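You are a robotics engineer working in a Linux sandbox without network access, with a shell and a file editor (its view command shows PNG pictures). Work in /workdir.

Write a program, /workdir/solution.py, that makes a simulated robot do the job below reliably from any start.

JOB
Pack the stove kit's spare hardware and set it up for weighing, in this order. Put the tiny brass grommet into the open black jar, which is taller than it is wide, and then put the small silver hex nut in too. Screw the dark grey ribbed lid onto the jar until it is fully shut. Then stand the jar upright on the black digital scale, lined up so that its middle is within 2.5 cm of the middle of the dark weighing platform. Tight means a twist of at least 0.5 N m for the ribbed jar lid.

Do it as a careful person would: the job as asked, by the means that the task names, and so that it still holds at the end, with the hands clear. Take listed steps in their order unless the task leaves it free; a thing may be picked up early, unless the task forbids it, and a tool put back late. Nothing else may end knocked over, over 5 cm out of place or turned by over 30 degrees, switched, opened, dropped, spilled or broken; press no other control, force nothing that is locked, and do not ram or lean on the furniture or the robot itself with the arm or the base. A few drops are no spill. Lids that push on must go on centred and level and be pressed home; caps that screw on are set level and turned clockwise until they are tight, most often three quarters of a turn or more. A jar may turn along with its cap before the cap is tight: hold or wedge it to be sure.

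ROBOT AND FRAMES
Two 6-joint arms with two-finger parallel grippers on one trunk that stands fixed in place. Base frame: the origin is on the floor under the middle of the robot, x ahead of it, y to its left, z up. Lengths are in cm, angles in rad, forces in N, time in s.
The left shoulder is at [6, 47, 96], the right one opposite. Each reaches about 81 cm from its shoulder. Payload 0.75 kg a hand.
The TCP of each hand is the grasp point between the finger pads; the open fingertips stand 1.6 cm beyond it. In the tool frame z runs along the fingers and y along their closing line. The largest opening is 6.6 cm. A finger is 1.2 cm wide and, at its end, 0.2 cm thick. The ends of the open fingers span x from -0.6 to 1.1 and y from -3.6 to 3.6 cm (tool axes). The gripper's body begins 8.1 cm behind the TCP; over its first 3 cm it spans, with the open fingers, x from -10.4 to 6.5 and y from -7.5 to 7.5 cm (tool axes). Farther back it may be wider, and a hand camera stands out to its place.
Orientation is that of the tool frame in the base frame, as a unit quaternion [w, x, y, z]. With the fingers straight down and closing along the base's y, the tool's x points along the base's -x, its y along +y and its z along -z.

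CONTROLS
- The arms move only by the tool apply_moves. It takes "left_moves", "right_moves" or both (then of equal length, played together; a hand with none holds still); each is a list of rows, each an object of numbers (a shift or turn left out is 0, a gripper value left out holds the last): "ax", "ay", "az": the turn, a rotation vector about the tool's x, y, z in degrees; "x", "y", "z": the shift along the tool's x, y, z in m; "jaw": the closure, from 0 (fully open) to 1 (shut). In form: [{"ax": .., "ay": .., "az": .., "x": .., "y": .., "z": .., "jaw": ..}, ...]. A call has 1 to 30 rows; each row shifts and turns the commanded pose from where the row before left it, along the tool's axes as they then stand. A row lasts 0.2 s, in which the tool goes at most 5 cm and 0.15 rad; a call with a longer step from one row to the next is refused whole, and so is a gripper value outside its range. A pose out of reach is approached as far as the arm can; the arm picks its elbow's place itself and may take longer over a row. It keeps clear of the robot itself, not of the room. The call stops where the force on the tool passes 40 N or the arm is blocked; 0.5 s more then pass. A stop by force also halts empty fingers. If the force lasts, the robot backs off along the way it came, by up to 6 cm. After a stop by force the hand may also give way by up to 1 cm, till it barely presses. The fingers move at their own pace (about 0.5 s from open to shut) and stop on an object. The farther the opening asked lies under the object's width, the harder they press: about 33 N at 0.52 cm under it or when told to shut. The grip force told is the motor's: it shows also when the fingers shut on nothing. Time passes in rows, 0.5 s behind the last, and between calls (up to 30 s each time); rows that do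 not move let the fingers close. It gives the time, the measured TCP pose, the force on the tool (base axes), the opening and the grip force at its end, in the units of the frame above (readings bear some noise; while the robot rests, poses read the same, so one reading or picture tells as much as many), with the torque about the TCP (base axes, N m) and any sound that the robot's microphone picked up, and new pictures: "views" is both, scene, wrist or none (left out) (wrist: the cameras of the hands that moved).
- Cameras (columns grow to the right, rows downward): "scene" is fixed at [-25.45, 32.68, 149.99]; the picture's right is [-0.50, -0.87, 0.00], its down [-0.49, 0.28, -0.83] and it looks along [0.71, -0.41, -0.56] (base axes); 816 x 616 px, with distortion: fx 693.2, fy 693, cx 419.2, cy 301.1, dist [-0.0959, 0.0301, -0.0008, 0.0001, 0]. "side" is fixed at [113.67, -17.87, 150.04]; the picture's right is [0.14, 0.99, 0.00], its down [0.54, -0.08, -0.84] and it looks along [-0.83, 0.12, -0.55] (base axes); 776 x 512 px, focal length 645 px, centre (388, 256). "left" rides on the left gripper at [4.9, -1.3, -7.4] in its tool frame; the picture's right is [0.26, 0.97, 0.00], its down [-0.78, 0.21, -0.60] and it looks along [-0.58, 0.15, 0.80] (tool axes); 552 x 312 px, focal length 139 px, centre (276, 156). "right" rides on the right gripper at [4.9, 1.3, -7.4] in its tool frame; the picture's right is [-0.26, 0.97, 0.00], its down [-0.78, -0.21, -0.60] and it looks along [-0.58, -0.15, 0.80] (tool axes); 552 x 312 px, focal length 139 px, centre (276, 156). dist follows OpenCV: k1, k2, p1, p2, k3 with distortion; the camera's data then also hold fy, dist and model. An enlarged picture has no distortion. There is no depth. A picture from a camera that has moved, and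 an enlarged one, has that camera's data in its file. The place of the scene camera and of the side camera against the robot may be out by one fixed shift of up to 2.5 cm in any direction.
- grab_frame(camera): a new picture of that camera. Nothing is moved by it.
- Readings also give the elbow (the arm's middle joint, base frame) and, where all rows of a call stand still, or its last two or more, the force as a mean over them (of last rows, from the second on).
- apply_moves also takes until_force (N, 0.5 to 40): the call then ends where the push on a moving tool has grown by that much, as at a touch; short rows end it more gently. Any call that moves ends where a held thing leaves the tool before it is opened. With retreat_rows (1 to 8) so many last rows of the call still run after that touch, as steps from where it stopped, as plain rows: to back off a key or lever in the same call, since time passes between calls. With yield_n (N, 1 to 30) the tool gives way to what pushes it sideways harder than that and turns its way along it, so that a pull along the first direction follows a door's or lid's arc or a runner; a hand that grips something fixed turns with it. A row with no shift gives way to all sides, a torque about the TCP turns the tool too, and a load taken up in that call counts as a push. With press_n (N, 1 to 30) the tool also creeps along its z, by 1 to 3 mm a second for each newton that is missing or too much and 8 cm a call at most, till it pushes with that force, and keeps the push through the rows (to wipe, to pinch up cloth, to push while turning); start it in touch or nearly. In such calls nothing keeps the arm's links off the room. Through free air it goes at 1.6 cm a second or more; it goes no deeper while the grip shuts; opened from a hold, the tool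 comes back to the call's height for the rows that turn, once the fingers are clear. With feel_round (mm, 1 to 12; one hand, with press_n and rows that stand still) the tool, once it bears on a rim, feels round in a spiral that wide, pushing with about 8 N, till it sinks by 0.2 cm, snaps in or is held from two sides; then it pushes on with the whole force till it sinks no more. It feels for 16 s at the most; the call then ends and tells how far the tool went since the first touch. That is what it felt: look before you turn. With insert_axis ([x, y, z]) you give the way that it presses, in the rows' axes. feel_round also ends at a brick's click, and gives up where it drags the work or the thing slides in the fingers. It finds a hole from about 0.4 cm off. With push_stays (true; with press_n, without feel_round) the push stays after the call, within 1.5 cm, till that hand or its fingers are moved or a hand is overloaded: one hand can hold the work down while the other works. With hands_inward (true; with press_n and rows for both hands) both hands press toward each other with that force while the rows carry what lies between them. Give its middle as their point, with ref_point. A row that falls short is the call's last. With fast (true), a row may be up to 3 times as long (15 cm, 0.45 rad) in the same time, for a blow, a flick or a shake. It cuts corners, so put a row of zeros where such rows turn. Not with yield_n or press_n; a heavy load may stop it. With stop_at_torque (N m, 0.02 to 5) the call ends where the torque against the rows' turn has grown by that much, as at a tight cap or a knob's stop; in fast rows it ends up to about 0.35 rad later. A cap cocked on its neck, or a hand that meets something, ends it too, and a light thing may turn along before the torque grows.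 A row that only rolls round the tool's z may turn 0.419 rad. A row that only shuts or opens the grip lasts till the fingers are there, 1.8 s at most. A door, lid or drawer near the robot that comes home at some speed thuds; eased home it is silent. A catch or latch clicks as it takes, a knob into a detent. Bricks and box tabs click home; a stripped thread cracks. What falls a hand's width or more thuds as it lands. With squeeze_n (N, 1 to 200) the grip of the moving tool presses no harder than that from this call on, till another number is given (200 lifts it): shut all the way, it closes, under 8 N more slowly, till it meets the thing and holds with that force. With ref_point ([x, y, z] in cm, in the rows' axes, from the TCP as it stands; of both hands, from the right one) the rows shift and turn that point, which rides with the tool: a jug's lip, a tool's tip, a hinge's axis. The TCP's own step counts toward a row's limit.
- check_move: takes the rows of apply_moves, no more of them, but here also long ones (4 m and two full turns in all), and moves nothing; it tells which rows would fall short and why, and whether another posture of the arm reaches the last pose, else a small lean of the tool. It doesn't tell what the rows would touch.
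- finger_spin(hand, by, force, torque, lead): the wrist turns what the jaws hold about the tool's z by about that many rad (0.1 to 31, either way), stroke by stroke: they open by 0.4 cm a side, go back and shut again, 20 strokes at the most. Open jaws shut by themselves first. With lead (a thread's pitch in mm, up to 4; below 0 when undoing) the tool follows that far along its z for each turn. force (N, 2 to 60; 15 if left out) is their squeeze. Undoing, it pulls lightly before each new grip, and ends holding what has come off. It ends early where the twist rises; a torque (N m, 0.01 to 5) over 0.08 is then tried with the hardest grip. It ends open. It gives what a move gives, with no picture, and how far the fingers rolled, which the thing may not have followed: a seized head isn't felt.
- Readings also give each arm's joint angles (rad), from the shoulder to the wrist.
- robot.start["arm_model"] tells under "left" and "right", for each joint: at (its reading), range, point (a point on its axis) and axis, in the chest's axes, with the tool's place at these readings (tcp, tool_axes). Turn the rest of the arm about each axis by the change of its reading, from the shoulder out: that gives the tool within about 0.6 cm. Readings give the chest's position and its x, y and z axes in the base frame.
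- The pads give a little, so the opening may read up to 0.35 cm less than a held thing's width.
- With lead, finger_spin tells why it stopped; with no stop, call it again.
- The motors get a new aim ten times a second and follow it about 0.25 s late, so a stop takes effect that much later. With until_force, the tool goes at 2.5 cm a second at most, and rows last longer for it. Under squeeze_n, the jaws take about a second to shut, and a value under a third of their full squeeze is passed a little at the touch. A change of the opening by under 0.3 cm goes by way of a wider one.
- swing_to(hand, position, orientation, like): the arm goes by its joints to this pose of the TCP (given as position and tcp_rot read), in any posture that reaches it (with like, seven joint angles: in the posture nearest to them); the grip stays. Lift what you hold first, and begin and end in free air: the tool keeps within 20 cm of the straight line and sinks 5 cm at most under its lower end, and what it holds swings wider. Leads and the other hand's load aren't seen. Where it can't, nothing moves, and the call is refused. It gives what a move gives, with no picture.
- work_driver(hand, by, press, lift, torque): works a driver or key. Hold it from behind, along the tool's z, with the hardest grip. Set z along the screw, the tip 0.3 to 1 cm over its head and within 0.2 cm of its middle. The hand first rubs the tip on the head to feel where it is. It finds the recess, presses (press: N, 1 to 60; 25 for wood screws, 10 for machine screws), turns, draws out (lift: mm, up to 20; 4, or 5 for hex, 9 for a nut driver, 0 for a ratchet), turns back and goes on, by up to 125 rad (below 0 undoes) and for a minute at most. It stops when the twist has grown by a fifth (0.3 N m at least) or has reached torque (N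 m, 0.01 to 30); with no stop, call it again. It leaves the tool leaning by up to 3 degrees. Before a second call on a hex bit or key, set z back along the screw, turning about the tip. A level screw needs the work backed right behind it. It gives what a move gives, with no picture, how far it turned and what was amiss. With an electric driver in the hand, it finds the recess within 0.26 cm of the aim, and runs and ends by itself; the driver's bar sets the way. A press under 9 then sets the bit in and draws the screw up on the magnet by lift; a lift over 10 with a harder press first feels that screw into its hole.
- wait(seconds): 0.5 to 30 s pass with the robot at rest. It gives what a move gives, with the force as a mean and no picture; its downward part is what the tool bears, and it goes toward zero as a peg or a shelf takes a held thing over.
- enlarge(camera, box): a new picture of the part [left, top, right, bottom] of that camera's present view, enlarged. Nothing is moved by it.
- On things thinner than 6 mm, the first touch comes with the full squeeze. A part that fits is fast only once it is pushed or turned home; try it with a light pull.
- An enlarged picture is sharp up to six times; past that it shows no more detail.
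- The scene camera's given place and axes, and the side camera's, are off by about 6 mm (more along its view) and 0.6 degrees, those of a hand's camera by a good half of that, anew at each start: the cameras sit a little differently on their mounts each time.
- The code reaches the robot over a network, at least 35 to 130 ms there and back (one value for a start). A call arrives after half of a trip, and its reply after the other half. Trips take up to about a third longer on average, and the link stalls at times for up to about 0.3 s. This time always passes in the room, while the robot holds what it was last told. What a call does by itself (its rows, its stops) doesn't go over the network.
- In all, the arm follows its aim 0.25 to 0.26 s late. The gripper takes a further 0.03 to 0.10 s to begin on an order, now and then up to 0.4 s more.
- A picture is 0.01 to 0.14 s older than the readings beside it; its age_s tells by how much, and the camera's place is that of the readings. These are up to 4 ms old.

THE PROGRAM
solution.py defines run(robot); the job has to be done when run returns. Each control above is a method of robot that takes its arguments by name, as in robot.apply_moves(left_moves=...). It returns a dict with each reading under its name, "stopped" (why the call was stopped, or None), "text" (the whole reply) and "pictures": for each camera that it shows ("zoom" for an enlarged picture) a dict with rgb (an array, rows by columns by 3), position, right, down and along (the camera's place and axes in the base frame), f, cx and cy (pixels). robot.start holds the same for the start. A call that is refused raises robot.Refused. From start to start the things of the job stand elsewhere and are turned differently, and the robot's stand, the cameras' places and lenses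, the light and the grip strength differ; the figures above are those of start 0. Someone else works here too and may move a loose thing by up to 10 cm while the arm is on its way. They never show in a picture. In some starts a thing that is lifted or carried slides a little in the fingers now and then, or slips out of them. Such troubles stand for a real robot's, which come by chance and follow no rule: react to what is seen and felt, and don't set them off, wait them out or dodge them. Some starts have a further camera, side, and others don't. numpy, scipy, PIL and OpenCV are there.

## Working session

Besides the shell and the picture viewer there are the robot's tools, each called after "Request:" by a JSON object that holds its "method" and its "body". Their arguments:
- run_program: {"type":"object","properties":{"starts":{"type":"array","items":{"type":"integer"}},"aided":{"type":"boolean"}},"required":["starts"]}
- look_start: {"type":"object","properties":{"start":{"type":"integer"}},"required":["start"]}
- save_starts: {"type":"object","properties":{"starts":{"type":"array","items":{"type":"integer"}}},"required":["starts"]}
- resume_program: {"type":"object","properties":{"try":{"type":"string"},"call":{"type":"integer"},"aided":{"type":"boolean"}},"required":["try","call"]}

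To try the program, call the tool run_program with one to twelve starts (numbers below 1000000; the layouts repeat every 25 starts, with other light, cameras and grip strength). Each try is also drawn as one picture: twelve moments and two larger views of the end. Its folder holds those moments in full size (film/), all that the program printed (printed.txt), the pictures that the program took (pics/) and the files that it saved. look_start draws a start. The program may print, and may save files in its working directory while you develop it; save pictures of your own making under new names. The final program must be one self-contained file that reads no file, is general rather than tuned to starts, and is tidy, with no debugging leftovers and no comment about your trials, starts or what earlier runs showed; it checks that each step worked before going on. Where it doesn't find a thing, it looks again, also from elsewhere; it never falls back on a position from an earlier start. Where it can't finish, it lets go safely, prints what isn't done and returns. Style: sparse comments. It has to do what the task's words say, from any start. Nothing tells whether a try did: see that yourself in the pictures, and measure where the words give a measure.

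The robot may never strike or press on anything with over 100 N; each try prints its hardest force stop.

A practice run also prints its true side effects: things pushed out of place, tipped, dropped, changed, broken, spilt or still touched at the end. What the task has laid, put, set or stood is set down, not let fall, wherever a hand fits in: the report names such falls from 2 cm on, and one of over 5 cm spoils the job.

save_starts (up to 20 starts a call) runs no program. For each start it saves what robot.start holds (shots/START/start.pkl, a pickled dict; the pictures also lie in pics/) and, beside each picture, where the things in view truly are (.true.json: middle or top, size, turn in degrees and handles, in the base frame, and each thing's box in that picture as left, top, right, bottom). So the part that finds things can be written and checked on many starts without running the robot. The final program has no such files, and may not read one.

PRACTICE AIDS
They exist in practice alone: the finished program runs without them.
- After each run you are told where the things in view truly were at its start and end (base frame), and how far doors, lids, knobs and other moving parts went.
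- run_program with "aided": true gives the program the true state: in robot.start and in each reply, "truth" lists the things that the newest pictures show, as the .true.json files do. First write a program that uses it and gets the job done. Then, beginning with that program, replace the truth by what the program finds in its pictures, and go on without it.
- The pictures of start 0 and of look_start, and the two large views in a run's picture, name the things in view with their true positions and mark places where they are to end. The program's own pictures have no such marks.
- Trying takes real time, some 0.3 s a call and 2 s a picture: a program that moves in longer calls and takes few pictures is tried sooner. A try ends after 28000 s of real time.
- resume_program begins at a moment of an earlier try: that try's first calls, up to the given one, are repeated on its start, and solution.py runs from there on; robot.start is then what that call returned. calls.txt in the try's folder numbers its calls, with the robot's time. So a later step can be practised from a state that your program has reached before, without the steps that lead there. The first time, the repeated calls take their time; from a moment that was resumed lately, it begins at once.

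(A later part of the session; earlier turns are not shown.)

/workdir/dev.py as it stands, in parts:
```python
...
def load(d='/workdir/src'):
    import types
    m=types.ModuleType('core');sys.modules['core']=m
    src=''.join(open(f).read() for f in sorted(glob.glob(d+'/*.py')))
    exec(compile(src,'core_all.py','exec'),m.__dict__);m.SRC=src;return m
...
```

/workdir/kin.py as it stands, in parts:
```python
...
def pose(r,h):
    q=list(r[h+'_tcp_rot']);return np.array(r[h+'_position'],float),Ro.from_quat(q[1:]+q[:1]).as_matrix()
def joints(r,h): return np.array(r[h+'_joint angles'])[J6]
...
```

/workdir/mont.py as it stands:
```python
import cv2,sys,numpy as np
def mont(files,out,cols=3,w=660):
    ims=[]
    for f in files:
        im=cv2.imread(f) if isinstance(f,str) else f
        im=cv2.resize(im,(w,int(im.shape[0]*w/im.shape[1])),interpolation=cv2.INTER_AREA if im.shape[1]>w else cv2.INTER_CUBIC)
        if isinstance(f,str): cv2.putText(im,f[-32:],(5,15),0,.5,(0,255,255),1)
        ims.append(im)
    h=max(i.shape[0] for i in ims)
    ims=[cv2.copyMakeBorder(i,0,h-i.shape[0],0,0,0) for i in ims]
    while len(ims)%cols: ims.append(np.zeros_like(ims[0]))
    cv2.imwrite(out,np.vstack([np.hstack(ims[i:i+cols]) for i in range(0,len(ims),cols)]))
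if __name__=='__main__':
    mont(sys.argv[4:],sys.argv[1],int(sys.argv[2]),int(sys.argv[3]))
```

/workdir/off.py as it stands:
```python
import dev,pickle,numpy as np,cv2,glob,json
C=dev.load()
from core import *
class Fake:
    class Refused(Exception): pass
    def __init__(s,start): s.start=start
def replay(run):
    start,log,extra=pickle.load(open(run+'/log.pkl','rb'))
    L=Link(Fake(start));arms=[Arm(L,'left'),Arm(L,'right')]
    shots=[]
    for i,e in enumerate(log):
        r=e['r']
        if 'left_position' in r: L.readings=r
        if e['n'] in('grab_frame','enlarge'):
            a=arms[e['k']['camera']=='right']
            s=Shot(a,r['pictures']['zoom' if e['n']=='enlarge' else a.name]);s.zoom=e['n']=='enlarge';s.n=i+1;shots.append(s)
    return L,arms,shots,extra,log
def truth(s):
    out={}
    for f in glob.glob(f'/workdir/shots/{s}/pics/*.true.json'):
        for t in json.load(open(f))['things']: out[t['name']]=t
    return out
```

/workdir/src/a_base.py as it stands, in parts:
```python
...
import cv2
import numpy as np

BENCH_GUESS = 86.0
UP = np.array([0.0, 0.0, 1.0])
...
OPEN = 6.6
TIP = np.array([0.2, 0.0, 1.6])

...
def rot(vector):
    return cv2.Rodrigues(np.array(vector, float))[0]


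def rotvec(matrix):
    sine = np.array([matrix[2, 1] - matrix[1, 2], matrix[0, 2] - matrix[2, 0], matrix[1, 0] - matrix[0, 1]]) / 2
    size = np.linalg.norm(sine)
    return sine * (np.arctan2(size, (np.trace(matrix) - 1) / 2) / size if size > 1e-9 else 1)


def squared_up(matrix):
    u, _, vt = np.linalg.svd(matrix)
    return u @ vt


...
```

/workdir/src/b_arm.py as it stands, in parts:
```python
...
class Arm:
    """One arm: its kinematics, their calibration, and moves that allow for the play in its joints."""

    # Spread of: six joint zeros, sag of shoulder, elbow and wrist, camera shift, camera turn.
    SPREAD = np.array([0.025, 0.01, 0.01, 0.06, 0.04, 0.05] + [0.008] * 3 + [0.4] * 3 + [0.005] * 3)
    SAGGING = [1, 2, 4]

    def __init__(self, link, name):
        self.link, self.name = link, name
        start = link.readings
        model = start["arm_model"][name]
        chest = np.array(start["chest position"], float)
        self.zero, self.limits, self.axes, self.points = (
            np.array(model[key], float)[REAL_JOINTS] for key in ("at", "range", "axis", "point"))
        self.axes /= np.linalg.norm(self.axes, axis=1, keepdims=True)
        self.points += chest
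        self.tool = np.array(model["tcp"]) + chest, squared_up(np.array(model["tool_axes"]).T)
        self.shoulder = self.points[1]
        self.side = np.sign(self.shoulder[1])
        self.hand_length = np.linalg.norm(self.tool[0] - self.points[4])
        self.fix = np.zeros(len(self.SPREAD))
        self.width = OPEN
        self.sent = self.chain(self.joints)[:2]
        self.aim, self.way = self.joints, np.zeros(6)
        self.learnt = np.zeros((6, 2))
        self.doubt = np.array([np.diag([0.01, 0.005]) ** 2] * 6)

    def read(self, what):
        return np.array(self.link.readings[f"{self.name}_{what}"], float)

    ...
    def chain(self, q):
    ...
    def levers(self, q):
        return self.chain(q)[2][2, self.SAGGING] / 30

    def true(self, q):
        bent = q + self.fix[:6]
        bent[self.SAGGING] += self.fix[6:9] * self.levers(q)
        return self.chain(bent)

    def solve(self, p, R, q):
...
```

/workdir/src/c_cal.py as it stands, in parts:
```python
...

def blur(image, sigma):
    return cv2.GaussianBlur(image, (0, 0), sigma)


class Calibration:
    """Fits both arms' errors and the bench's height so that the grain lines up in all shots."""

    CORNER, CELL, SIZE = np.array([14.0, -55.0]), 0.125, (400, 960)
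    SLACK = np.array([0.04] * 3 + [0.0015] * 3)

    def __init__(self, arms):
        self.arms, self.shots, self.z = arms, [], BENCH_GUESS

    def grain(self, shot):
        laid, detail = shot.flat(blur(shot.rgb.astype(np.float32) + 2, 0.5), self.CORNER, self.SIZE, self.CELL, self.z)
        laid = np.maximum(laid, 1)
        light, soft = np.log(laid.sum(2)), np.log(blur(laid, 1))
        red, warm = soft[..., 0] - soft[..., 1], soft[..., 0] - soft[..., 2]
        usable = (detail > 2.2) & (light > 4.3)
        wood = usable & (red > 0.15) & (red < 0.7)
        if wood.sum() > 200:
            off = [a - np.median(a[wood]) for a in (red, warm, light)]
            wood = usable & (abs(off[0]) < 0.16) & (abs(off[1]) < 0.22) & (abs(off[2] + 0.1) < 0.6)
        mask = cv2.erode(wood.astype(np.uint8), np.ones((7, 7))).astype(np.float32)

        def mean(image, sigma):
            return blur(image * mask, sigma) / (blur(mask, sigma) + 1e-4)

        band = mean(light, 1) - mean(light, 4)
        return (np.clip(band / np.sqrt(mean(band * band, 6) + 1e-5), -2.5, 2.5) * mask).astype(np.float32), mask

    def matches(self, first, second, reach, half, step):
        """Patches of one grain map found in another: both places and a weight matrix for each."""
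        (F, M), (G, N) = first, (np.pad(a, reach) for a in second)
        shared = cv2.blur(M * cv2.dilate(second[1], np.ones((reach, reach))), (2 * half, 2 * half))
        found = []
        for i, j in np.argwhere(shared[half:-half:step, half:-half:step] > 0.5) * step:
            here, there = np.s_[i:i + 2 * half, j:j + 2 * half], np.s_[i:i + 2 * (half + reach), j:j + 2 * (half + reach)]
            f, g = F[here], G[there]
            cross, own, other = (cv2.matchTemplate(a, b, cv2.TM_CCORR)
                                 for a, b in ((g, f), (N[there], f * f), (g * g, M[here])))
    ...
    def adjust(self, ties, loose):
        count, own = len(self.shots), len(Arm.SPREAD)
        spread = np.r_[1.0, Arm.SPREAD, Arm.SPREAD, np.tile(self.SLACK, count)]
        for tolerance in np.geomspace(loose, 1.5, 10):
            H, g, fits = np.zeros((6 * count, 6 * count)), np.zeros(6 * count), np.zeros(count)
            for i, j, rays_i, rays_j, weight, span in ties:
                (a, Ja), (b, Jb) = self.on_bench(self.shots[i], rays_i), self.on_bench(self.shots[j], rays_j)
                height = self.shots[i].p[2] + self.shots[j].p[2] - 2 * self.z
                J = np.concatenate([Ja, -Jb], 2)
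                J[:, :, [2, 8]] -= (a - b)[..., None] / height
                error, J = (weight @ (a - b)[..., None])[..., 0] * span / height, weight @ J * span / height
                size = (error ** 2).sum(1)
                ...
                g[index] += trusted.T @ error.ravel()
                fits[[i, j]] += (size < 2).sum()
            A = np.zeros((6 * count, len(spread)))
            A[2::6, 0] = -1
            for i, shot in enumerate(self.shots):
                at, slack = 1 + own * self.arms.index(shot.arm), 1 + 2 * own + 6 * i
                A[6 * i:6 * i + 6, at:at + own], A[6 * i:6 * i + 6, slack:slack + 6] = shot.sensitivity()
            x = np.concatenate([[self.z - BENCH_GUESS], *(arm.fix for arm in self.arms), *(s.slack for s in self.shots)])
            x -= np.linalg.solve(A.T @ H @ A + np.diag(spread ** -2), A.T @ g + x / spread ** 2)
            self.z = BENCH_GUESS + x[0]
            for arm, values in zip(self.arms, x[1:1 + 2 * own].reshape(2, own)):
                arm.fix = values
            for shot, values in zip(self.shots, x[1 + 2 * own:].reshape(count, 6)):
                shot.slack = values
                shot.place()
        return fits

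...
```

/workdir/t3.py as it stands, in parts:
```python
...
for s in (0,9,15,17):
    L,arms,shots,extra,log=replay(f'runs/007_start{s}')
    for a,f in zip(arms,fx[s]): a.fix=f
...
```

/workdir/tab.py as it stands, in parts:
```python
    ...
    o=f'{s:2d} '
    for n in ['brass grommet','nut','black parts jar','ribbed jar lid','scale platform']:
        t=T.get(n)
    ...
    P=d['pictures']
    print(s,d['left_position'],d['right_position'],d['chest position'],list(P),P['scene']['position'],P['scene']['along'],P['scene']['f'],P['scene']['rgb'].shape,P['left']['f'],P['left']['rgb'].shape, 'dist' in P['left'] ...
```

```bash
cd /workdir && cat > t5.py <<'EOF'
from off import *
from scipy.spatial.transform import Rotation as Ro
for s in (0,15):
    L,arms,shots,extra,log=replay(f'runs/007_start{s}')
    if s==0: print(L.robot.start['arm_model']['left'])
    for x in shots[:16]:
        r=log[x.n-1]['r'];rr=[e['r'] for e in log[:x.n] if 'left_position' in e['r']][-1];a=x.arm
        p,R,_=a.chain(x.joints);q=rr[a.name+'_tcp_rot'];Rr=Ro.from_quat(q[1:]+q[:1]).as_matrix();pr=np.array(rr[a.name+'_position'])
        P=r['pictures'][a.name]
        print(s,a.name,'left_position' in r,'base',pr-p,'tool',R.T@(pr-p),np.degrees(rotvec(Rr@R.T)),'mount',x.mount[0],Rr.T@(np.array(P['position'])-pr))
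EOF
python3 t5.py
```

```text
{'at': [0.49969, -0.12147, 0.0, 1.49697, -0.00227, 1.7764, 0.49742], 'range': [[-3.05433, 3.05433], [-1.81514, 1.22173], [0.0, 0.0], [0.03491, 3.10669], [-3.05433, 3.05433], [-1.8326, 2.19911], [-3.05433, 3.05433]], 'point': [[6.0, 47.0, -4.8], [6.0, 47.0, 0.0], [6.0, 47.0, 0.0], [8.0, 45.91, 30.5], [25.22, 36.51, 34.38], [33.83, 31.81, 36.32], [33.74, 31.88, 25.85]], 'axis': [[0.0, 0.0, -1.0], [0.4792, 0.8777, 0.0], [0.0, 0.0, 0.0], [0.4792, 0.8777, 0.0], [-0.8611, 0.4701, -0.194], [0.4788, 0.8779, 0.0022], [0.0081, -0.0069, 0.9999]], 'slides': [False, False, False, False, False, False, False], 'tcp': [33.68, 31.95, 16.35], 'tool_axes': [[-1.0, 0.0009, 0.0073], [0.001, 1.0, 0.0069], [-0.0073, 0.0069, -1.0]]}
0 left False base [-0.02  0.01 -0.05] tool [0.03 0.   0.05] [-0.02 -0.05  0.04] mount [ 4.84 -1.2  -7.42] [ 4.8  -1.2  -7.48]
0 left False base [-0.01  0.03  0.  ] tool [ 0.03  0.01 -0.01] [-0.06 -0.01  0.05] mount [ 4.87 -1.2  -7.45] [ 4.83 -1.21 -7.45]
0 left False base [-0.02 -0.03 -0.03] tool [ 0.02 -0.03  0.03] [ 0.03 -0.01 -0.02] mount [ 4.85 -1.24 -7.41] [ 4.83 -1.21 -7.44]
0 left False base [ 0.03  0.04 -0.  ] tool [0.01 0.05 0.  ] [0.   0.03 0.04] mount [ 4.87 -1.18 -7.44] [ 4.86 -1.23 -7.44]
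0 left False base [ 0.02 -0.04  0.05] tool [ 0.01 -0.04 -0.05] [-0.04  0.01  0.09] mount [ 4.8  -1.3  -7.52] [ 4.79 -1.25 -7.47]
0 left False base [ 0.03 -0.03 -0.  ] tool [ 0.04 -0.01  0.  ] [ 0.03 -0.   -0.07] mount [ 4.85 -1.38 -7.46] [ 4.81 -1.37 -7.47]
0 left False base [ 0.04 -0.01  0.03] tool [-0.04  0.01 -0.04] [ 0.03 -0.1   0.08] mount [ 4.86 -1.19 -7.48] [ 4.89 -1.19 -7.44]
0 left False base [-0.05 -0.01 -0.02] tool [-0.04 -0.03  0.02] [ 0.02  0.04 -0.03] mount [ 4.91 -1.29 -7.44] [ 4.94 -1.28 -7.47]
0 right False base [-0.02  0.   -0.01] tool [0.02 0.01 0.01] [-0.02  0.12  0.04] mount [ 4.71  1.28 -7.4 ] [ 4.7   1.28 -7.39]
0 right False base [-0.02  0.02  0.06] tool [-0.02  0.02 -0.06] [ 0.02 -0.04 -0.09] mount [ 4.72  1.27 -7.43] [ 4.73  1.24 -7.37]
0 right False base [ 0.02 -0.01  0.05] tool [-0.04 -0.02 -0.04] [ 0.08  0.01 -0.02] mount [ 4.72  1.23 -7.34] [ 4.75  1.25 -7.31]
0 right False base [ 0.05 -0.01 -0.03] tool [-0.01 -0.04  0.04] [-0.06  0.04 -0.03] mount [ 4.75  1.2  -7.36] [ 4.77  1.24 -7.39]
0 right False base [ 0.01 -0.02  0.06] tool [-0.02 -0.01 -0.06] [ 0.02 -0.04  0.1 ] mount [ 4.79  1.42 -7.48] [ 4.81  1.45 -7.42]
0 right False base [ 0.   -0.02  0.01] tool [-0.02  0.01 -0.01] [0.03 0.03 0.  ] mount [ 4.94  1.4  -7.46] [ 4.96  1.38 -7.45]
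0 right False base [ 0.02  0.   -0.03] tool [-0.02 -0.    0.03] [-0.03  0.07 -0.08] mount [ 4.73  1.3  -7.39] [ 4.76  1.3  -7.42]
0 right False base [0.   0.   0.04] tool [ 0.   -0.   -0.04] [-0.09 -0.01 -0.01] mount [ 4.99  1.12 -7.48] [ 5.    1.13 -7.42]
15 left False base [ 0.07  0.05 -0.03] tool [-0.04  0.07  0.04] [0.09 0.05 0.04] mount [ 4.92 -1.22 -7.42] [ 4.97 -1.28 -7.46]
15 left False base [0.02 0.03 0.  ] tool [ 0.    0.03 -0.  ] [ 0.02 -0.08 -0.03] mount [ 4.94 -1.27 -7.49] [ 4.93 -1.3  -7.5 ]
15 left False base [ 0.02  0.   -0.06] tool [0.03 0.01 0.05] [0.07 0.02 0.03] mount [ 4.91 -1.27 -7.43] [ 4.89 -1.27 -7.48]
15 left False base [-0.01  0.01  0.04] tool [ 0.01 -0.01 -0.04] [-0.06  0.04 -0.01] mount [ 4.97 -1.33 -7.47] [ 4.96 -1.33 -7.43]
15 left False base [-0.02 -0.01 -0.07] tool [0.02 0.   0.07] [-0.01 -0.09  0.07] mount [ 4.87 -1.18 -7.41] [ 4.84 -1.19 -7.48]
15 left False base [-0.01 -0.02 -0.05] tool [0.02 0.02 0.05] [-0.11  0.06 -0.06] mount [ 4.81 -1.25 -7.4 ] [ 4.8  -1.26 -7.45]
15 left False base [0.03 0.01 0.01] tool [-0.02  0.02 -0.01] [-0.02 -0.03  0.11] mount [ 4.93 -1.25 -7.41] [ 4.96 -1.27 -7.41]
15 left False base [ 0.03  0.04 -0.03] tool [ 0.06 -0.01  0.03] [-0.02  0.02  0.06] mount [ 4.89 -1.38 -7.42] [ 4.83 -1.37 -7.45]
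15 right False base [0.02 0.07 0.02] tool [-0.06  0.05 -0.01] [ 0.07 -0.01  0.08] mount [ 4.78  1.47 -7.42] [ 4.83  1.44 -7.41]
15 right False base [-0.01  0.02 -0.03] tool [-0.    0.02  0.03] [-0.07  0.02  0.04] mount [ 4.78  1.46 -7.39] [ 4.79  1.44 -7.41]
15 right False base [ 0.03 -0.02 -0.11] tool [ 0.07 -0.04  0.09] [-0.03  0.19 -0.09] mount [ 4.9   1.41 -7.26] [ 4.85  1.43 -7.33]
15 right False base [ 0.01  0.04 -0.03] tool [-0.04  0.02  0.04] [ 0.06  0.   -0.07] mount [ 4.73  1.43 -7.4 ] [ 4.76  1.42 -7.44]
15 right False base [ 0.06 -0.03 -0.  ] tool [-0.06  0.02  0.  ] [-0.01  0.12 -0.12] mount [ 4.95  1.38 -7.41] [ 5.02  1.35 -7.41]
15 right False base [ 0.01 -0.01  0.01] tool [-0.01  0.01 -0.01] [ 0.01  0.04 -0.12] mount [ 4.95  1.18 -7.41] [ 4.96  1.15 -7.41]
15 right False base [ 0.   -0.01 -0.08] tool [-0.01 -0.01  0.08] [-0.13  0.02 -0.07] mount [ 4.8   1.42 -7.37] [ 4.82  1.41 -7.44]
15 right False base [ 0.01  0.01 -0.02] tool [ 0.   -0.01  0.02] [ 0.01 -0.08 -0.  ] mount [ 4.73  1.18 -7.4 ] [ 4.74  1.18 -7.42]
```

```bash
cd /workdir && cat > t6.py <<'EOF'
from off import *
from scipy.spatial.transform import Rotation as Ro
for s in (0,9,15,17):
    L,arms,shots,extra,log=replay(f'runs/007_start{s}')
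    for a in arms:
        A=[];b1=[];b2=[];rr_=[];rc=[]
        for x in [x for x in shots[:16] if x.arm is a]:
            r=log[x.n-1]['r'];rr=[e['r'] for e in log[:x.n] if 'left_position' in e['r']][-1]
            p,R,_=a.chain(x.joints);q=rr[a.name+'_tcp_rot'];Rr=Ro.from_quat(q[1:]+q[:1]).as_matrix();pr=np.array(rr[a.name+'_position'])
            P=r['pictures'][a.name];A.append(np.c_[R,np.eye(3)]);b1.append(P['position']-p);b2.append(P['position']-pr)
            ax=np.array([P['right'],P['down'],P['along']]).T
            rr_.append(Rr.T@ax);rc.append(R.T@ax)
        A=np.vstack(A);o=[]
        for b in(b1,b2):
            b=np.concatenate(b);v=np.linalg.lstsq(A,b,rcond=None)[0];o+=[v,np.round(np.std(A@v-b),3)]
        print(s,a.name,*o,[np.degrees(np.std([rotvec(m@M[0].T) for m in M],0)) for M in(rc,rr_)])
print(P['position'],P['right'],rr['right_joint angles'])
for e in log[40:50]:
    if 'left_position' in e['r']: print(e['r']['right_joint angles'],e['r']['right_position'],e['r']['right_tcp_rot'])
EOF
python3 t6.py
```

```text
0 left [ 4.87 -1.28 -7.42  0.06  0.05  0.03] 0.022 [ 4.86 -1.28 -7.38  0.05  0.06  0.07] 0.017 [array([0.05, 0.06, 0.05]), array([0.05, 0.04, 0.05])]
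0 right [ 4.87  1.29 -7.39  0.14  0.06  0.05] 0.03 [ 4.88  1.29 -7.39  0.14  0.07  0.03] 0.02 [array([0.02, 0.04, 0.06]), array([0.04, 0.03, 0.09])]
9 left [ 4.85 -1.27 -7.35  0.02 -0.05  0.08] 0.021 [ 4.86 -1.28 -7.4   0.02 -0.08  0.04] 0.01 [array([0.05, 0.07, 0.06]), array([0.04, 0.06, 0.04])]
9 right [ 4.86  1.31 -7.34 -0.05 -0.15  0.07] 0.023 [ 4.85  1.3  -7.36 -0.05 -0.15  0.05] 0.015 [array([0.04, 0.06, 0.04]), array([0.03, 0.05, 0.05])]
15 left [ 4.88 -1.28 -7.37 -0.05  0.07  0.05] 0.022 [ 4.86 -1.29 -7.38 -0.07  0.06  0.07] 0.016 [array([0.03, 0.04, 0.03]), array([0.05, 0.06, 0.03])]
15 right [ 4.84  1.29 -7.47 -0.04  0.16 -0.08] 0.031 [ 4.86  1.28 -7.42 -0.05  0.15  0.  ] 0.013 [array([0.06, 0.06, 0.07]), array([0.04, 0.04, 0.04])]
17 left [ 4.85 -1.29 -7.38  0.01 -0.04  0.04] 0.027 [ 4.85 -1.3  -7.41 -0.01 -0.04  0.01] 0.015 [array([0.05, 0.07, 0.09]), array([0.07, 0.07, 0.07])]
17 right [ 4.85  1.27 -7.38 -0.08 -0.05  0.02] 0.026 [ 4.86  1.27 -7.41 -0.08 -0.05  0.  ] 0.017 [array([0.08, 0.05, 0.06]), array([0.05, 0.06, 0.06])]
[ 37.24 -20.02 109.24] [-0.76 -0.65  0.01] [0.833, 0.202, 0.0, 1.449, 0.0, 1.496, -1.702]
[0.506, -0.431, 0.0, 1.868, 0.005, 1.707, -0.002] [25.67, -35.97, 109.79] [-0.002, -0.251, 0.968, 0.002]
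[0.506, -0.431, 0.0, 1.868, 0.005, 1.707, -0.002] [25.66, -35.97, 109.79] [-0.002, -0.251, 0.968, 0.002]
[0.506, -0.431, 0.0, 1.868, 0.005, 1.707, -0.002] [25.66, -35.98, 109.8] [-0.002, -0.251, 0.968, 0.002]
[0.506, -0.433, 0.0, 1.868, 0.005, 1.707, -0.002] [25.65, -35.98, 109.8] [-0.002, -0.251, 0.968, 0.002]
```

```bash
cd /workdir && cat > t7.py <<'EOF'
from off import *
from mont import mont
rows={k:[] for k in('brass grommet','nut','ribbed jar lid','black parts jar','black digital scale')}
for s in range(40):
    for n in('left','right'):
        im=cv2.imread(f'shots/{s}/pics/000_{n}.png');T=json.load(open(f'shots/{s}/pics/000_{n}.true.json'))['things']
        for t in T:
            if t['name'] in rows and 'box' in t:
                l,tp,r,b=t['box'];c=((l+r)//2,(tp+b)//2);h=max(r-l,b-tp)//2+5
                if c[0]<h or c[1]<h or c[0]>552-h or c[1]>312-h: continue
                k=cv2.resize(im[c[1]-h:c[1]+h,c[0]-h:c[0]+h],(88,88),interpolation=cv2.INTER_CUBIC);cv2.putText(k,f'{s}{n[0]}',(1,10),0,.35,(0,255,0));rows[t['name']].append(k)
ims=[]
for k,v in rows.items():
    v=v[:44];ims+=v+[np.zeros((88,88,3),np.uint8)]*((-len(v))%22)
mont(ims,'v/a.png',22,88)
EOF
python3 t7.py
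```

```text
(no output)
```

View /workdir/v/a.png

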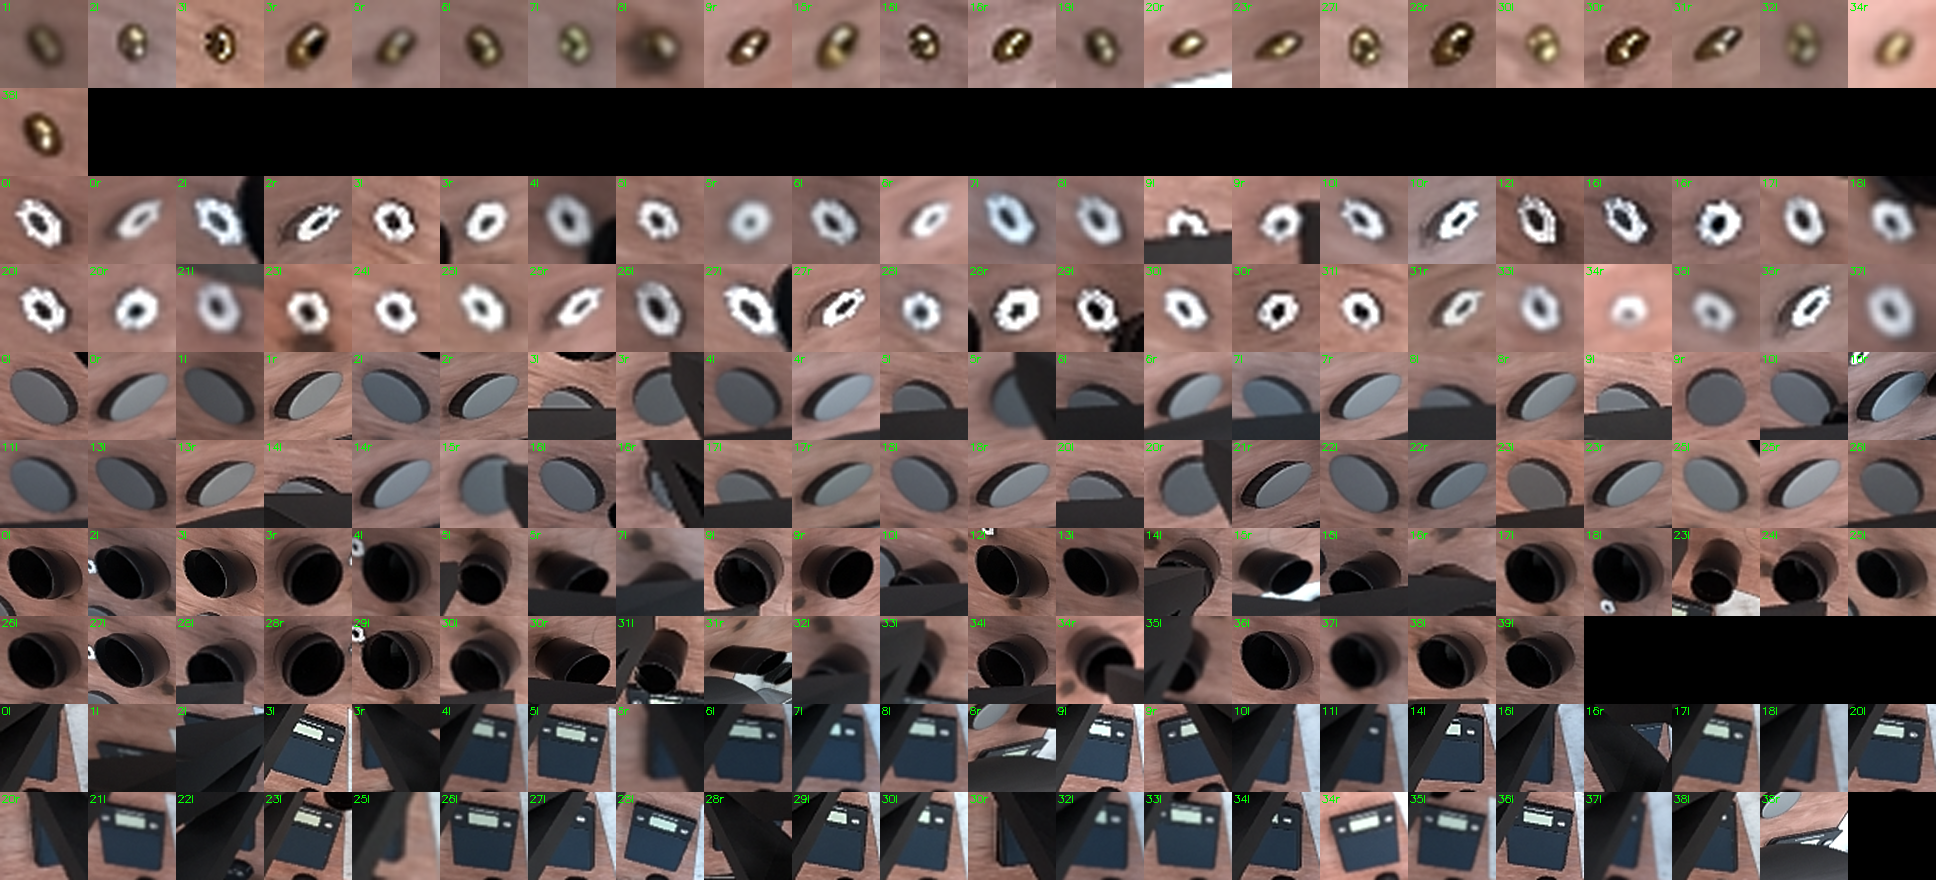

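```bash
cd /workdir && python3 - <<'EOF'
import re
a=open('src/a_base.py').read()
a=a.replace('TIP = np.array([0.2, 0.0, 1.6])','TIP = np.array([0.3, 0.0, 1.6])').replace('import numpy as np\n','import numpy as np\nfrom scipy.optimize import least_squares\n')
open('src/a_base.py','w').write(a)
b=open('src/b_arm.py').read()
b=b.replace("[0.008] * 3 + [0.4] * 3 + [0.005] * 3)","[0.008] * 3 + [0.03] * 3 + [0.005] * 3)")
b=b.replace("""        self.fix = np.zeros(len(self.SPREAD))
""","""        self.fix, self.expected = np.zeros((2, len(self.SPREAD)))
        self.mount = None
""")
open('src/b_arm.py','w').write(b)
c=open('src/c_cal.py').read()
i=c.index('class Calibration')
shot='''def blur(image, sigma):
    return cv2.GaussianBlur(image, (0, 0), sigma)


def ramp(value, low, high):
    return np.clip((value - low) / (high - low), 0, 1)


def finger_pieces(opening):
    """Convex pieces of the two fingers in the tool frame, from the tips back."""
    sections = [(1.6, -0.16, 0.84, 0, 0.16), (-0.4, -0.83, 1.25, 0.18, 1.03), (-3.1, -1.75, 1.8, 0.42, 2.2),
                (-3.9, -2.2, 2.75, 0.4, 2.6), (-4.9, -2.7, 3.15, 0.4, 2.9), (-7.2, -3, 2.6, 0.2, 4.2)]
    return [np.array([(x, side * (opening / 2 + y), s[0]) for s in pair for x in s[1:3] for y in s[3:]])
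            for pair in zip(sections, sections[1:]) for side in (1, -1)]


class Shot:
    """A picture of a hand's camera, with the camera's calibrated place."""

    def __init__(self, arm, picture):
        self.arm, self.joints, self.opening = arm, arm.joints, arm.opening
        f, cx, cy = picture["f"], picture["cx"], picture["cy"]
        self.K = np.array([[f, 0, cx - 0.5], [0, picture.get("fy", f), cy - 0.5], [0, 0, 1]])
        self.rgb = np.ascontiguousarray(picture["rgb"])
        if "dist" in picture:
            self.rgb = cv2.undistort(self.rgb, self.K, np.array(picture["dist"], float))
        if arm.mount is None:
            p, R, _ = arm.chain(self.joints)
            axes = squared_up(np.array([picture["right"], picture["down"], picture["along"]], float).T)
            arm.mount = R.T @ (np.array(picture["position"]) - p), R.T @ axes
        self.slack = np.zeros(6)
        self.place()

    def place(self):
        p, R, self.J = self.arm.true(self.joints)
        self.tool = p + self.slack[:3], rot(self.slack[3:]) @ R
        turn = rot(self.arm.fix[12:])
        self.p = self.carried(TIP + self.arm.fix[9:12] + turn @ (self.arm.mount[0] - TIP))
        self.R = self.tool[1] @ turn @ self.arm.mount[1]

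    def carried(self, points):
        return self.tool[0] + points @ self.tool[1].T

    def sensitivity(self):
        """The camera's shift and turn by the arm's calibration values and by the shot's own slack."""
        from_tool, from_tips = np.eye(6), np.eye(6)
        from_tool[:3, 3:] = np.cross(np.eye(3), self.p - self.tool[0]).T
        from_tips[:3, 3:] = np.cross(np.eye(3), self.p - self.carried(TIP)).T
        by_joint = from_tool @ self.J
        by_sag = by_joint[:, Arm.SAGGING] * self.arm.levers(self.joints)
        return np.hstack([by_joint, by_sag, from_tips @ np.kron(np.eye(2), self.tool[1])]), from_tool

    def pixels(self, points):
        v = (np.asarray(points) - self.p) @ self.R @ self.K.T
        return v[..., :2] / np.maximum(v[..., 2:], 0.2)

    def outline(self, cloud):
        return cv2.convexHull(self.pixels(cloud).astype(np.float32))[:, 0]

    def cover(self, clouds, margin=0):
        """The pixels that these convex bodies cover."""
        mask = np.zeros(self.rgb.shape[:2], np.uint8)
        for cloud in clouds:
            cv2.fillConvexPoly(mask, np.round(self.outline(cloud)).astype(np.int32), 1)
        return cv2.dilate(mask, np.ones((2 * margin + 1,) * 2)) > 0

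    def fingers(self):
        return self.cover([self.carried(piece) for piece in finger_pieces(self.opening)], int(self.K[0, 0] / 100) + 2)

    def tints(self):
        """Lightness, redness and yellowness of each pixel against the wood, as log ratios."""
        r, g, b = np.log(blur(self.rgb.astype(np.float32), 0.5) + 6).transpose(2, 0, 1)
        tints = [(r + g + b) / 3, r - g, g - b]
        wood = (tints[0] > 3.9) & (tints[1] > 0.12) & (tints[1] < 0.6) & (abs(tints[2] - 0.1) < 0.25)
        usual = [np.median(t[wood]) for t in tints] if wood.mean() > 0.02 else [4.85, 0.28, 0.1]
        return [t - u for t, u in zip(tints, usual)]

    def flat(self, image, corner, size, cell, z):
        """The image laid onto the level plane at z (rows along x), and its pixels per cm there."""
        H = self.K @ self.R.T @ np.array([[0, cell, corner[0] - self.p[0]], [cell, 0, corner[1] - self.p[1]],
                                          [0, 0, z - self.p[2]]])
        laid = cv2.warpPerspective(image, H, size[::-1], flags=cv2.INTER_LINEAR | cv2.WARP_INVERSE_MAP)
        i, j = np.ogrid[:size[0], :size[1]]
        depth = H[2, 0] * j + H[2, 1] * i + H[2, 2]
        detail = np.sqrt(abs(np.linalg.det(H)) / np.maximum(depth, 1) ** 3) / cell * (depth > 1)
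        laid[depth <= 1] = 0
        return laid, detail

    def edges(self, cloud, image, hidden, reach):
        """Near the outline of a convex body: where the image rises outward, the normals, and how steeply."""
        hull = self.outline(cloud)
        sides = np.roll(hull, -1, 0) - hull
        lengths = np.linalg.norm(sides, axis=1)
        along = np.linspace(0, lengths.sum(), 150, endpoint=False)
        index = np.searchsorted(np.cumsum(lengths), along, "right")
        tangents = sides[index] / lengths[index, None]
        points = hull[index] + tangents * (along - (np.cumsum(lengths) - lengths)[index])[:, None]
        normals = tangents[:, ::-1] * [1, -1]
        offsets = np.arange(-reach - 1, reach + 1.1, 0.25)
        grid = (points[:, None] + offsets[:, None] * normals[:, None]).astype(np.float32)
        profile = cv2.remap(image, grid, None, cv2.INTER_CUBIC)
        seen = cv2.remap(hidden.astype(np.uint8), grid, None, cv2.INTER_NEAREST, borderValue=1).max(1) == 0
        rise = profile[:, 8:] - profile[:, :-8]
        return (points + offsets[4:-4][rise.argmax(1), None] * normals)[seen], normals[seen], rise.max(1)[seen]


def trace(shots, bodies, mix, spread, reach, past_fingers=True):
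    """Fits the values of bodies(shot, values), convex clouds, to the edges in a mix of the shots' colours.

    Gives the values and the share of the outlines that lies on edges.
    """
    images = [blur(shot.rgb.astype(np.float32) @ np.float32(mix), 0.7) for shot in shots]
    hidden = [shot.fingers() & past_fingers for shot in shots]
    values, spread = np.zeros(len(spread)), np.array(spread, float)
    scales = [shot.K[0, 0] / np.linalg.norm(bodies(shot, values)[0].mean(0) - shot.p) for shot in shots]

    def misses(values):
        return np.concatenate([(normals * points).sum(1) - (normals @ shot.pixels(cloud).T).max(1)
                               for shot, lines in zip(shots, found)
                               for cloud, (points, normals, _) in zip(bodies(shot, values), lines)])

    for part in (1, 0.6, 0.3, 0.15, 0):
        found = [[shot.edges(cloud, image, mask, max(2.0, part * reach * scale)) for cloud in bodies(shot, values)]
                 for shot, image, mask, scale in zip(shots, images, hidden, scales)]
        weights = ramp(np.concatenate([line[2] for lines in found for line in lines]), 3, 12)
        if weights.sum() < 20:
            return values, 0.0
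        tolerance = max(0.5, 0.2 * part * reach * np.mean(scales))
        values = least_squares(lambda v: np.r_[weights * np.arcsinh(misses(v) / tolerance * 2), v / spread], values,
                               loss="soft_l1", x_scale=spread, diff_step=None, max_nfev=15).x
    on_edge = abs(misses(values)) < max(1.0, 0.07 * np.mean(scales))
    return values, float((weights * on_edge).sum() / max(len(weights), 60 * len(shots)))


'''
c=shot+c[i:]
c=c.replace("""            x -= np.linalg.solve(A.T @ H @ A + np.diag(spread ** -2), A.T @ g + x / spread ** 2)""",
"""            x -= np.linalg.solve(A.T @ H @ A + np.diag(spread ** -2), A.T @ g + (x - expected) / spread ** 2)""")
c=c.replace("""        for tolerance in np.geomspace""","""        expected = np.concatenate([[0], *(arm.expected for arm in self.arms), np.zeros(6 * count)])
        for tolerance in np.geomspace""")
c=c.replace("""    def grain(self, shot):""",'''    @staticmethod
    def fingertips(arm, shots):
        """Finds how the camera sits against the fingertips."""
        def tips(shot, shift):
            return [shot.carried(piece - shift) for piece in finger_pieces(shot.opening)[:2]]

        shift, share = trace(shots, tips, (1, 0, 0), [0.4] * 3, 0.6, past_fingers=False)
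        if share > 0.3:
            arm.fix[9:12] = arm.expected[9:12] = arm.fix[9:12] + shift
        return share > 0.3

    def grain(self, shot):''')
c=c.replace("usable = (detail > 2.2) & (light > 4.3)","usable = (detail > 2.2) & (light > 4.3)")
open('src/c_cal.py','w').write(c)
EOF
cat > t8.py <<'EOF'
from off import *
from mont import mont
ims=[]
for s in (0,9,15,17):
    L,arms,shots,extra,log=replay(f'runs/007_start{s}')
    for a in arms:
        Z=[x for x in shots if x.zoom and x.arm is a]
        def tips(shot, shift): return [shot.carried(piece - shift) for piece in finger_pieces(shot.opening)[:2]]
        for z in (Z[1:2],Z[2:],Z[1:]): print(s,a.name,trace(z,tips,(1,0,0),[.4]*3,.6,False),end=' ')
        print(Calibration.fingertips(a,Z[1:]),a.mount[0]+a.fix[9:12])
        for x in shots:
            x.place()
            if x.arm is a and not x.zoom and x.n>50 and s==9:
                im=x.rgb[...,::-1].copy();m=x.fingers();im[m]=im[m]*.6+np.array([0,90,0]);ims.append(im)
mont(ims,'v/a.png',3,660)
EOF
python3 t8.py
```

```text
0 left (array([ 0.33,  0.18, -0.25]), 0.6181579828262329) 0 left (array([ 0.28,  0.2 , -0.17]), 0.529498815536499) 0 left (array([ 0.31,  0.18, -0.21]), 0.5728103518486023) True [ 5.15 -1.02 -7.63]
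0 right (array([ 0.49,  0.28, -0.37]), 0.5957459807395935) 0 right (array([ 0.52,  0.29, -0.42]), 0.6277084350585938) 0 right (array([ 0.51,  0.29, -0.41]), 0.6117823719978333) True [ 5.22  1.57 -7.81]
9 left (array([ 0.27, -0.17, -0.47]), 0.6131937503814697) 9 left (array([ 0.3 , -0.18, -0.56]), 0.6266469359397888) 9 left (array([ 0.3 , -0.18, -0.55]), 0.6202130317687988) True [ 5.1  -1.49 -7.99]
9 right (array([-0.21,  0.03,  0.49]), 0.5880894064903259) 9 right (array([-0.23,  0.02,  0.52]), 0.6272158026695251) 9 right (array([-0.22,  0.02,  0.51]), 0.6082006096839905) True [ 4.74  1.27 -6.92]
15 left (array([ 0.31,  0.14, -0.08]), 0.6236632466316223) 15 left (array([0.25, 0.15, 0.04]), 0.6289678812026978) 15 left (array([0.25, 0.15, 0.04]), 0.6266638040542603) True [ 5.18 -1.07 -7.38]
15 right (array([ 0.18, -0.33,  0.21]), 0.5945926904678345) 15 right (array([ 0.21, -0.33,  0.18]), 0.6213422417640686) 15 right (array([ 0.2 , -0.32,  0.17]), 0.6057080030441284) True [ 4.97  1.14 -7.25]
17 left (array([ 1.09, -0.2 , -2.42]), 0.47610560059547424) 17 left (array([ 0.17,  0.29, -0.17]), 0.4971492886543274) 17 left (array([ 0.23,  0.23, -0.41]), 0.3914121389389038) True [ 5.06 -1.11 -7.83]
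17 right (array([-0.04,  0.08, -0.16]), 0.6109000444412231) 17 right (array([-0.05,  0.08, -0.14]), 0.5923694968223572) 17 right (array([-0.05,  0.08, -0.14]), 0.6024025678634644) True [ 4.89  1.38 -7.5 ]
```

View /workdir/v/a.png

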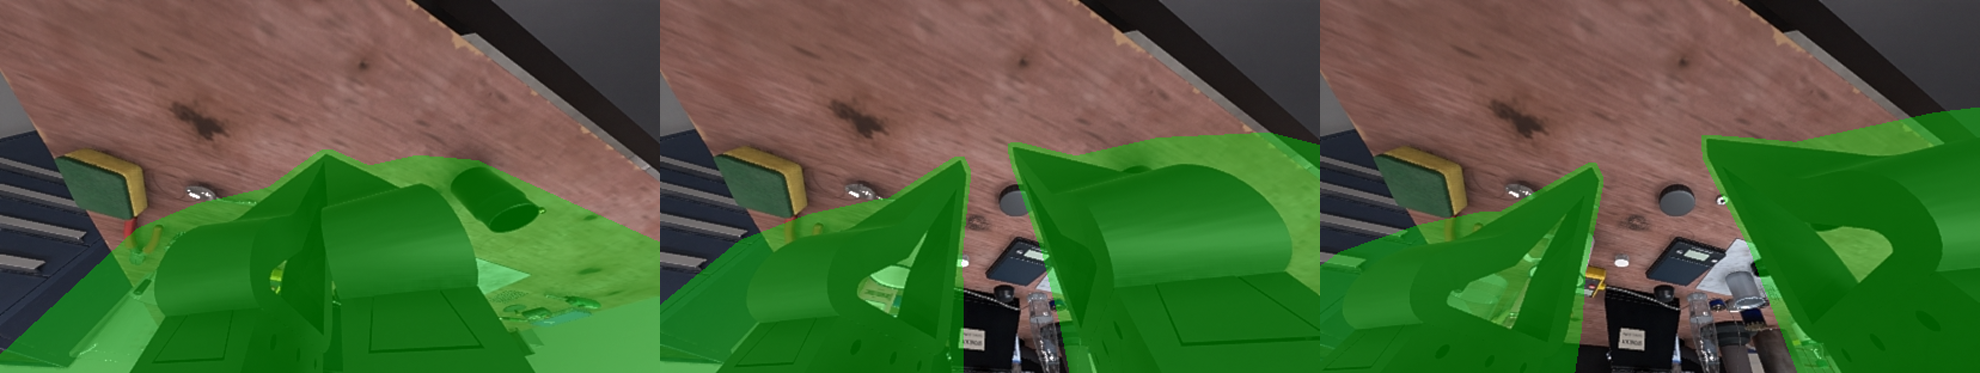

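```bash
cd /workdir && python3 - <<'EOF'
c=open('src/c_cal.py').read()
i=c.index('def trace(');j=c.index('class Calibration')
c=c[:i].rstrip()+'''

    def trace(self, bodies, mix, spread, reach, hidden):
        """Fits the values of bodies(values), convex clouds, to the edges in a mix of the colours.

        Gives the values and the share of the outlines that lies on edges.
        """
        image = blur(self.rgb.astype(np.float32) @ np.float32(mix), 0.7)
        values, spread = np.zeros(len(spread)), np.array(spread, float)
        scale = self.K[0, 0] / ((bodies(values)[0].mean(0) - self.p) @ self.R[:, 2])

        def misses(values):
            return np.concatenate([(normals * points).sum(1) - (normals @ self.pixels(cloud).T).max(1)
                                   for cloud, (points, normals, _) in zip(bodies(values), lines)])

        for part in (1, 0.7, 0.4, 0.2, 0):
            lines = [self.edges(cloud, image, hidden, max(2.0, part * reach * scale)) for cloud in bodies(values)]
            weights = ramp(np.concatenate([line[2] for line in lines]), 3, 12)
            if weights.sum() < 15:
                return values, 0.0
            tolerance = max(0.5, 0.1 * part * reach * scale)
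            values = least_squares(lambda v: np.r_[weights * np.arcsinh(misses(v) / tolerance), 2 * v / spread], values,
                                   loss="soft_l1", x_scale=spread, max_nfev=15).x
        on_edge = abs(misses(values)) < max(1.0, 0.07 * scale)
        return values, float((weights * on_edge).sum() / max(len(weights), 60))


'''+c[j:]
i=c.index('    @staticmethod');j=c.index('    def grain(')
c=c[:i]+'''    @staticmethod
    def fingertips(shots):
        """Finds how a camera sits against its fingertips, from shots of them on different grounds."""
        shot, arm = shots[0], shots[0].arm
        shot.rgb = np.max([s.rgb for s in shots], 0)
        pieces = finger_pieces(shot.opening)
        for reach in (0.7, 0.2):
            shot.place()
            shift, share = shot.trace(lambda v: [shot.carried(piece - v) for piece in pieces[:2]], (1, 0, 0), [0.4] * 3,
                                      reach, shot.cover([shot.carried(piece) for piece in pieces[2:]]))
            arm.fix[9:12] += shift
        arm.expected[9:12] = arm.fix[9:12]
        return share > 0.6

'''+c[j:]
c=c.replace("""(-3.1, -1.75, 1.8, 0.42, 2.2),
                (-3.9, -2.2, 2.75, 0.4, 2.6), (-4.9, -2.7, 3.15, 0.4, 2.9), (-7.2, -3, 2.6, 0.2, 4.2)]""","""(-3.1, -1.75, 1.8, 0.42, 2.2),
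                (-3.9, -2.2, 2.6, 0.4, 2.2), (-4.9, -2.7, 3.0, 0.4, 2.2), (-7.2, -3, 2.4, 0.2, 2.6)]""")
open('src/c_cal.py','w').write(c)
EOF
cat > t8.py <<'EOF'
from off import *
from mont import mont
ims=[]
for s in (0,9,15,17):
    L,arms,shots,extra,log=replay(f'runs/007_start{s}')
    for a in arms:
        Z=[x for x in shots if x.zoom and x.arm is a]
        for z in Z[1:]:
            a.fix[:]=0;print(s,a.name,Calibration.fingertips([z]),a.mount[0]+a.fix[9:12],end=' ')
        print()
        for x in shots:
            x.place()
            if x.arm is a and not x.zoom and x.n>50 and s==9:
                im=x.rgb[...,::-1].copy();m=x.fingers();im[m]=im[m]*.6+np.array([0,90,0]);ims.append(im)
mont(ims,'v/a.png',3,660)
EOF
python3 t8.py
```

```text
0 left True [ 5.17 -1.02 -7.68] 0 left True [ 5.13 -1.01 -7.6 ] 
0 right True [ 5.21  1.57 -7.77] 0 right True [ 5.23  1.57 -7.81] 
9 left True [ 5.08 -1.48 -7.93] 9 left True [ 5.11 -1.49 -8.01] 
9 right True [ 4.75  1.27 -6.95] 9 right True [ 4.73  1.27 -6.92] 
15 left True [ 5.23 -1.08 -7.51] 15 left True [ 5.17 -1.07 -7.38] 
15 right True [ 4.93  1.19 -8.18] 15 right True [ 4.97  1.14 -7.3 ] 
17 left True [ 5.64 -1.4  -9.18] 17 left True [ 4.96 -1.03 -7.65] 
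17 right True [ 4.9   1.38 -7.53] 17 right True [ 4.89  1.38 -7.5 ] 
```

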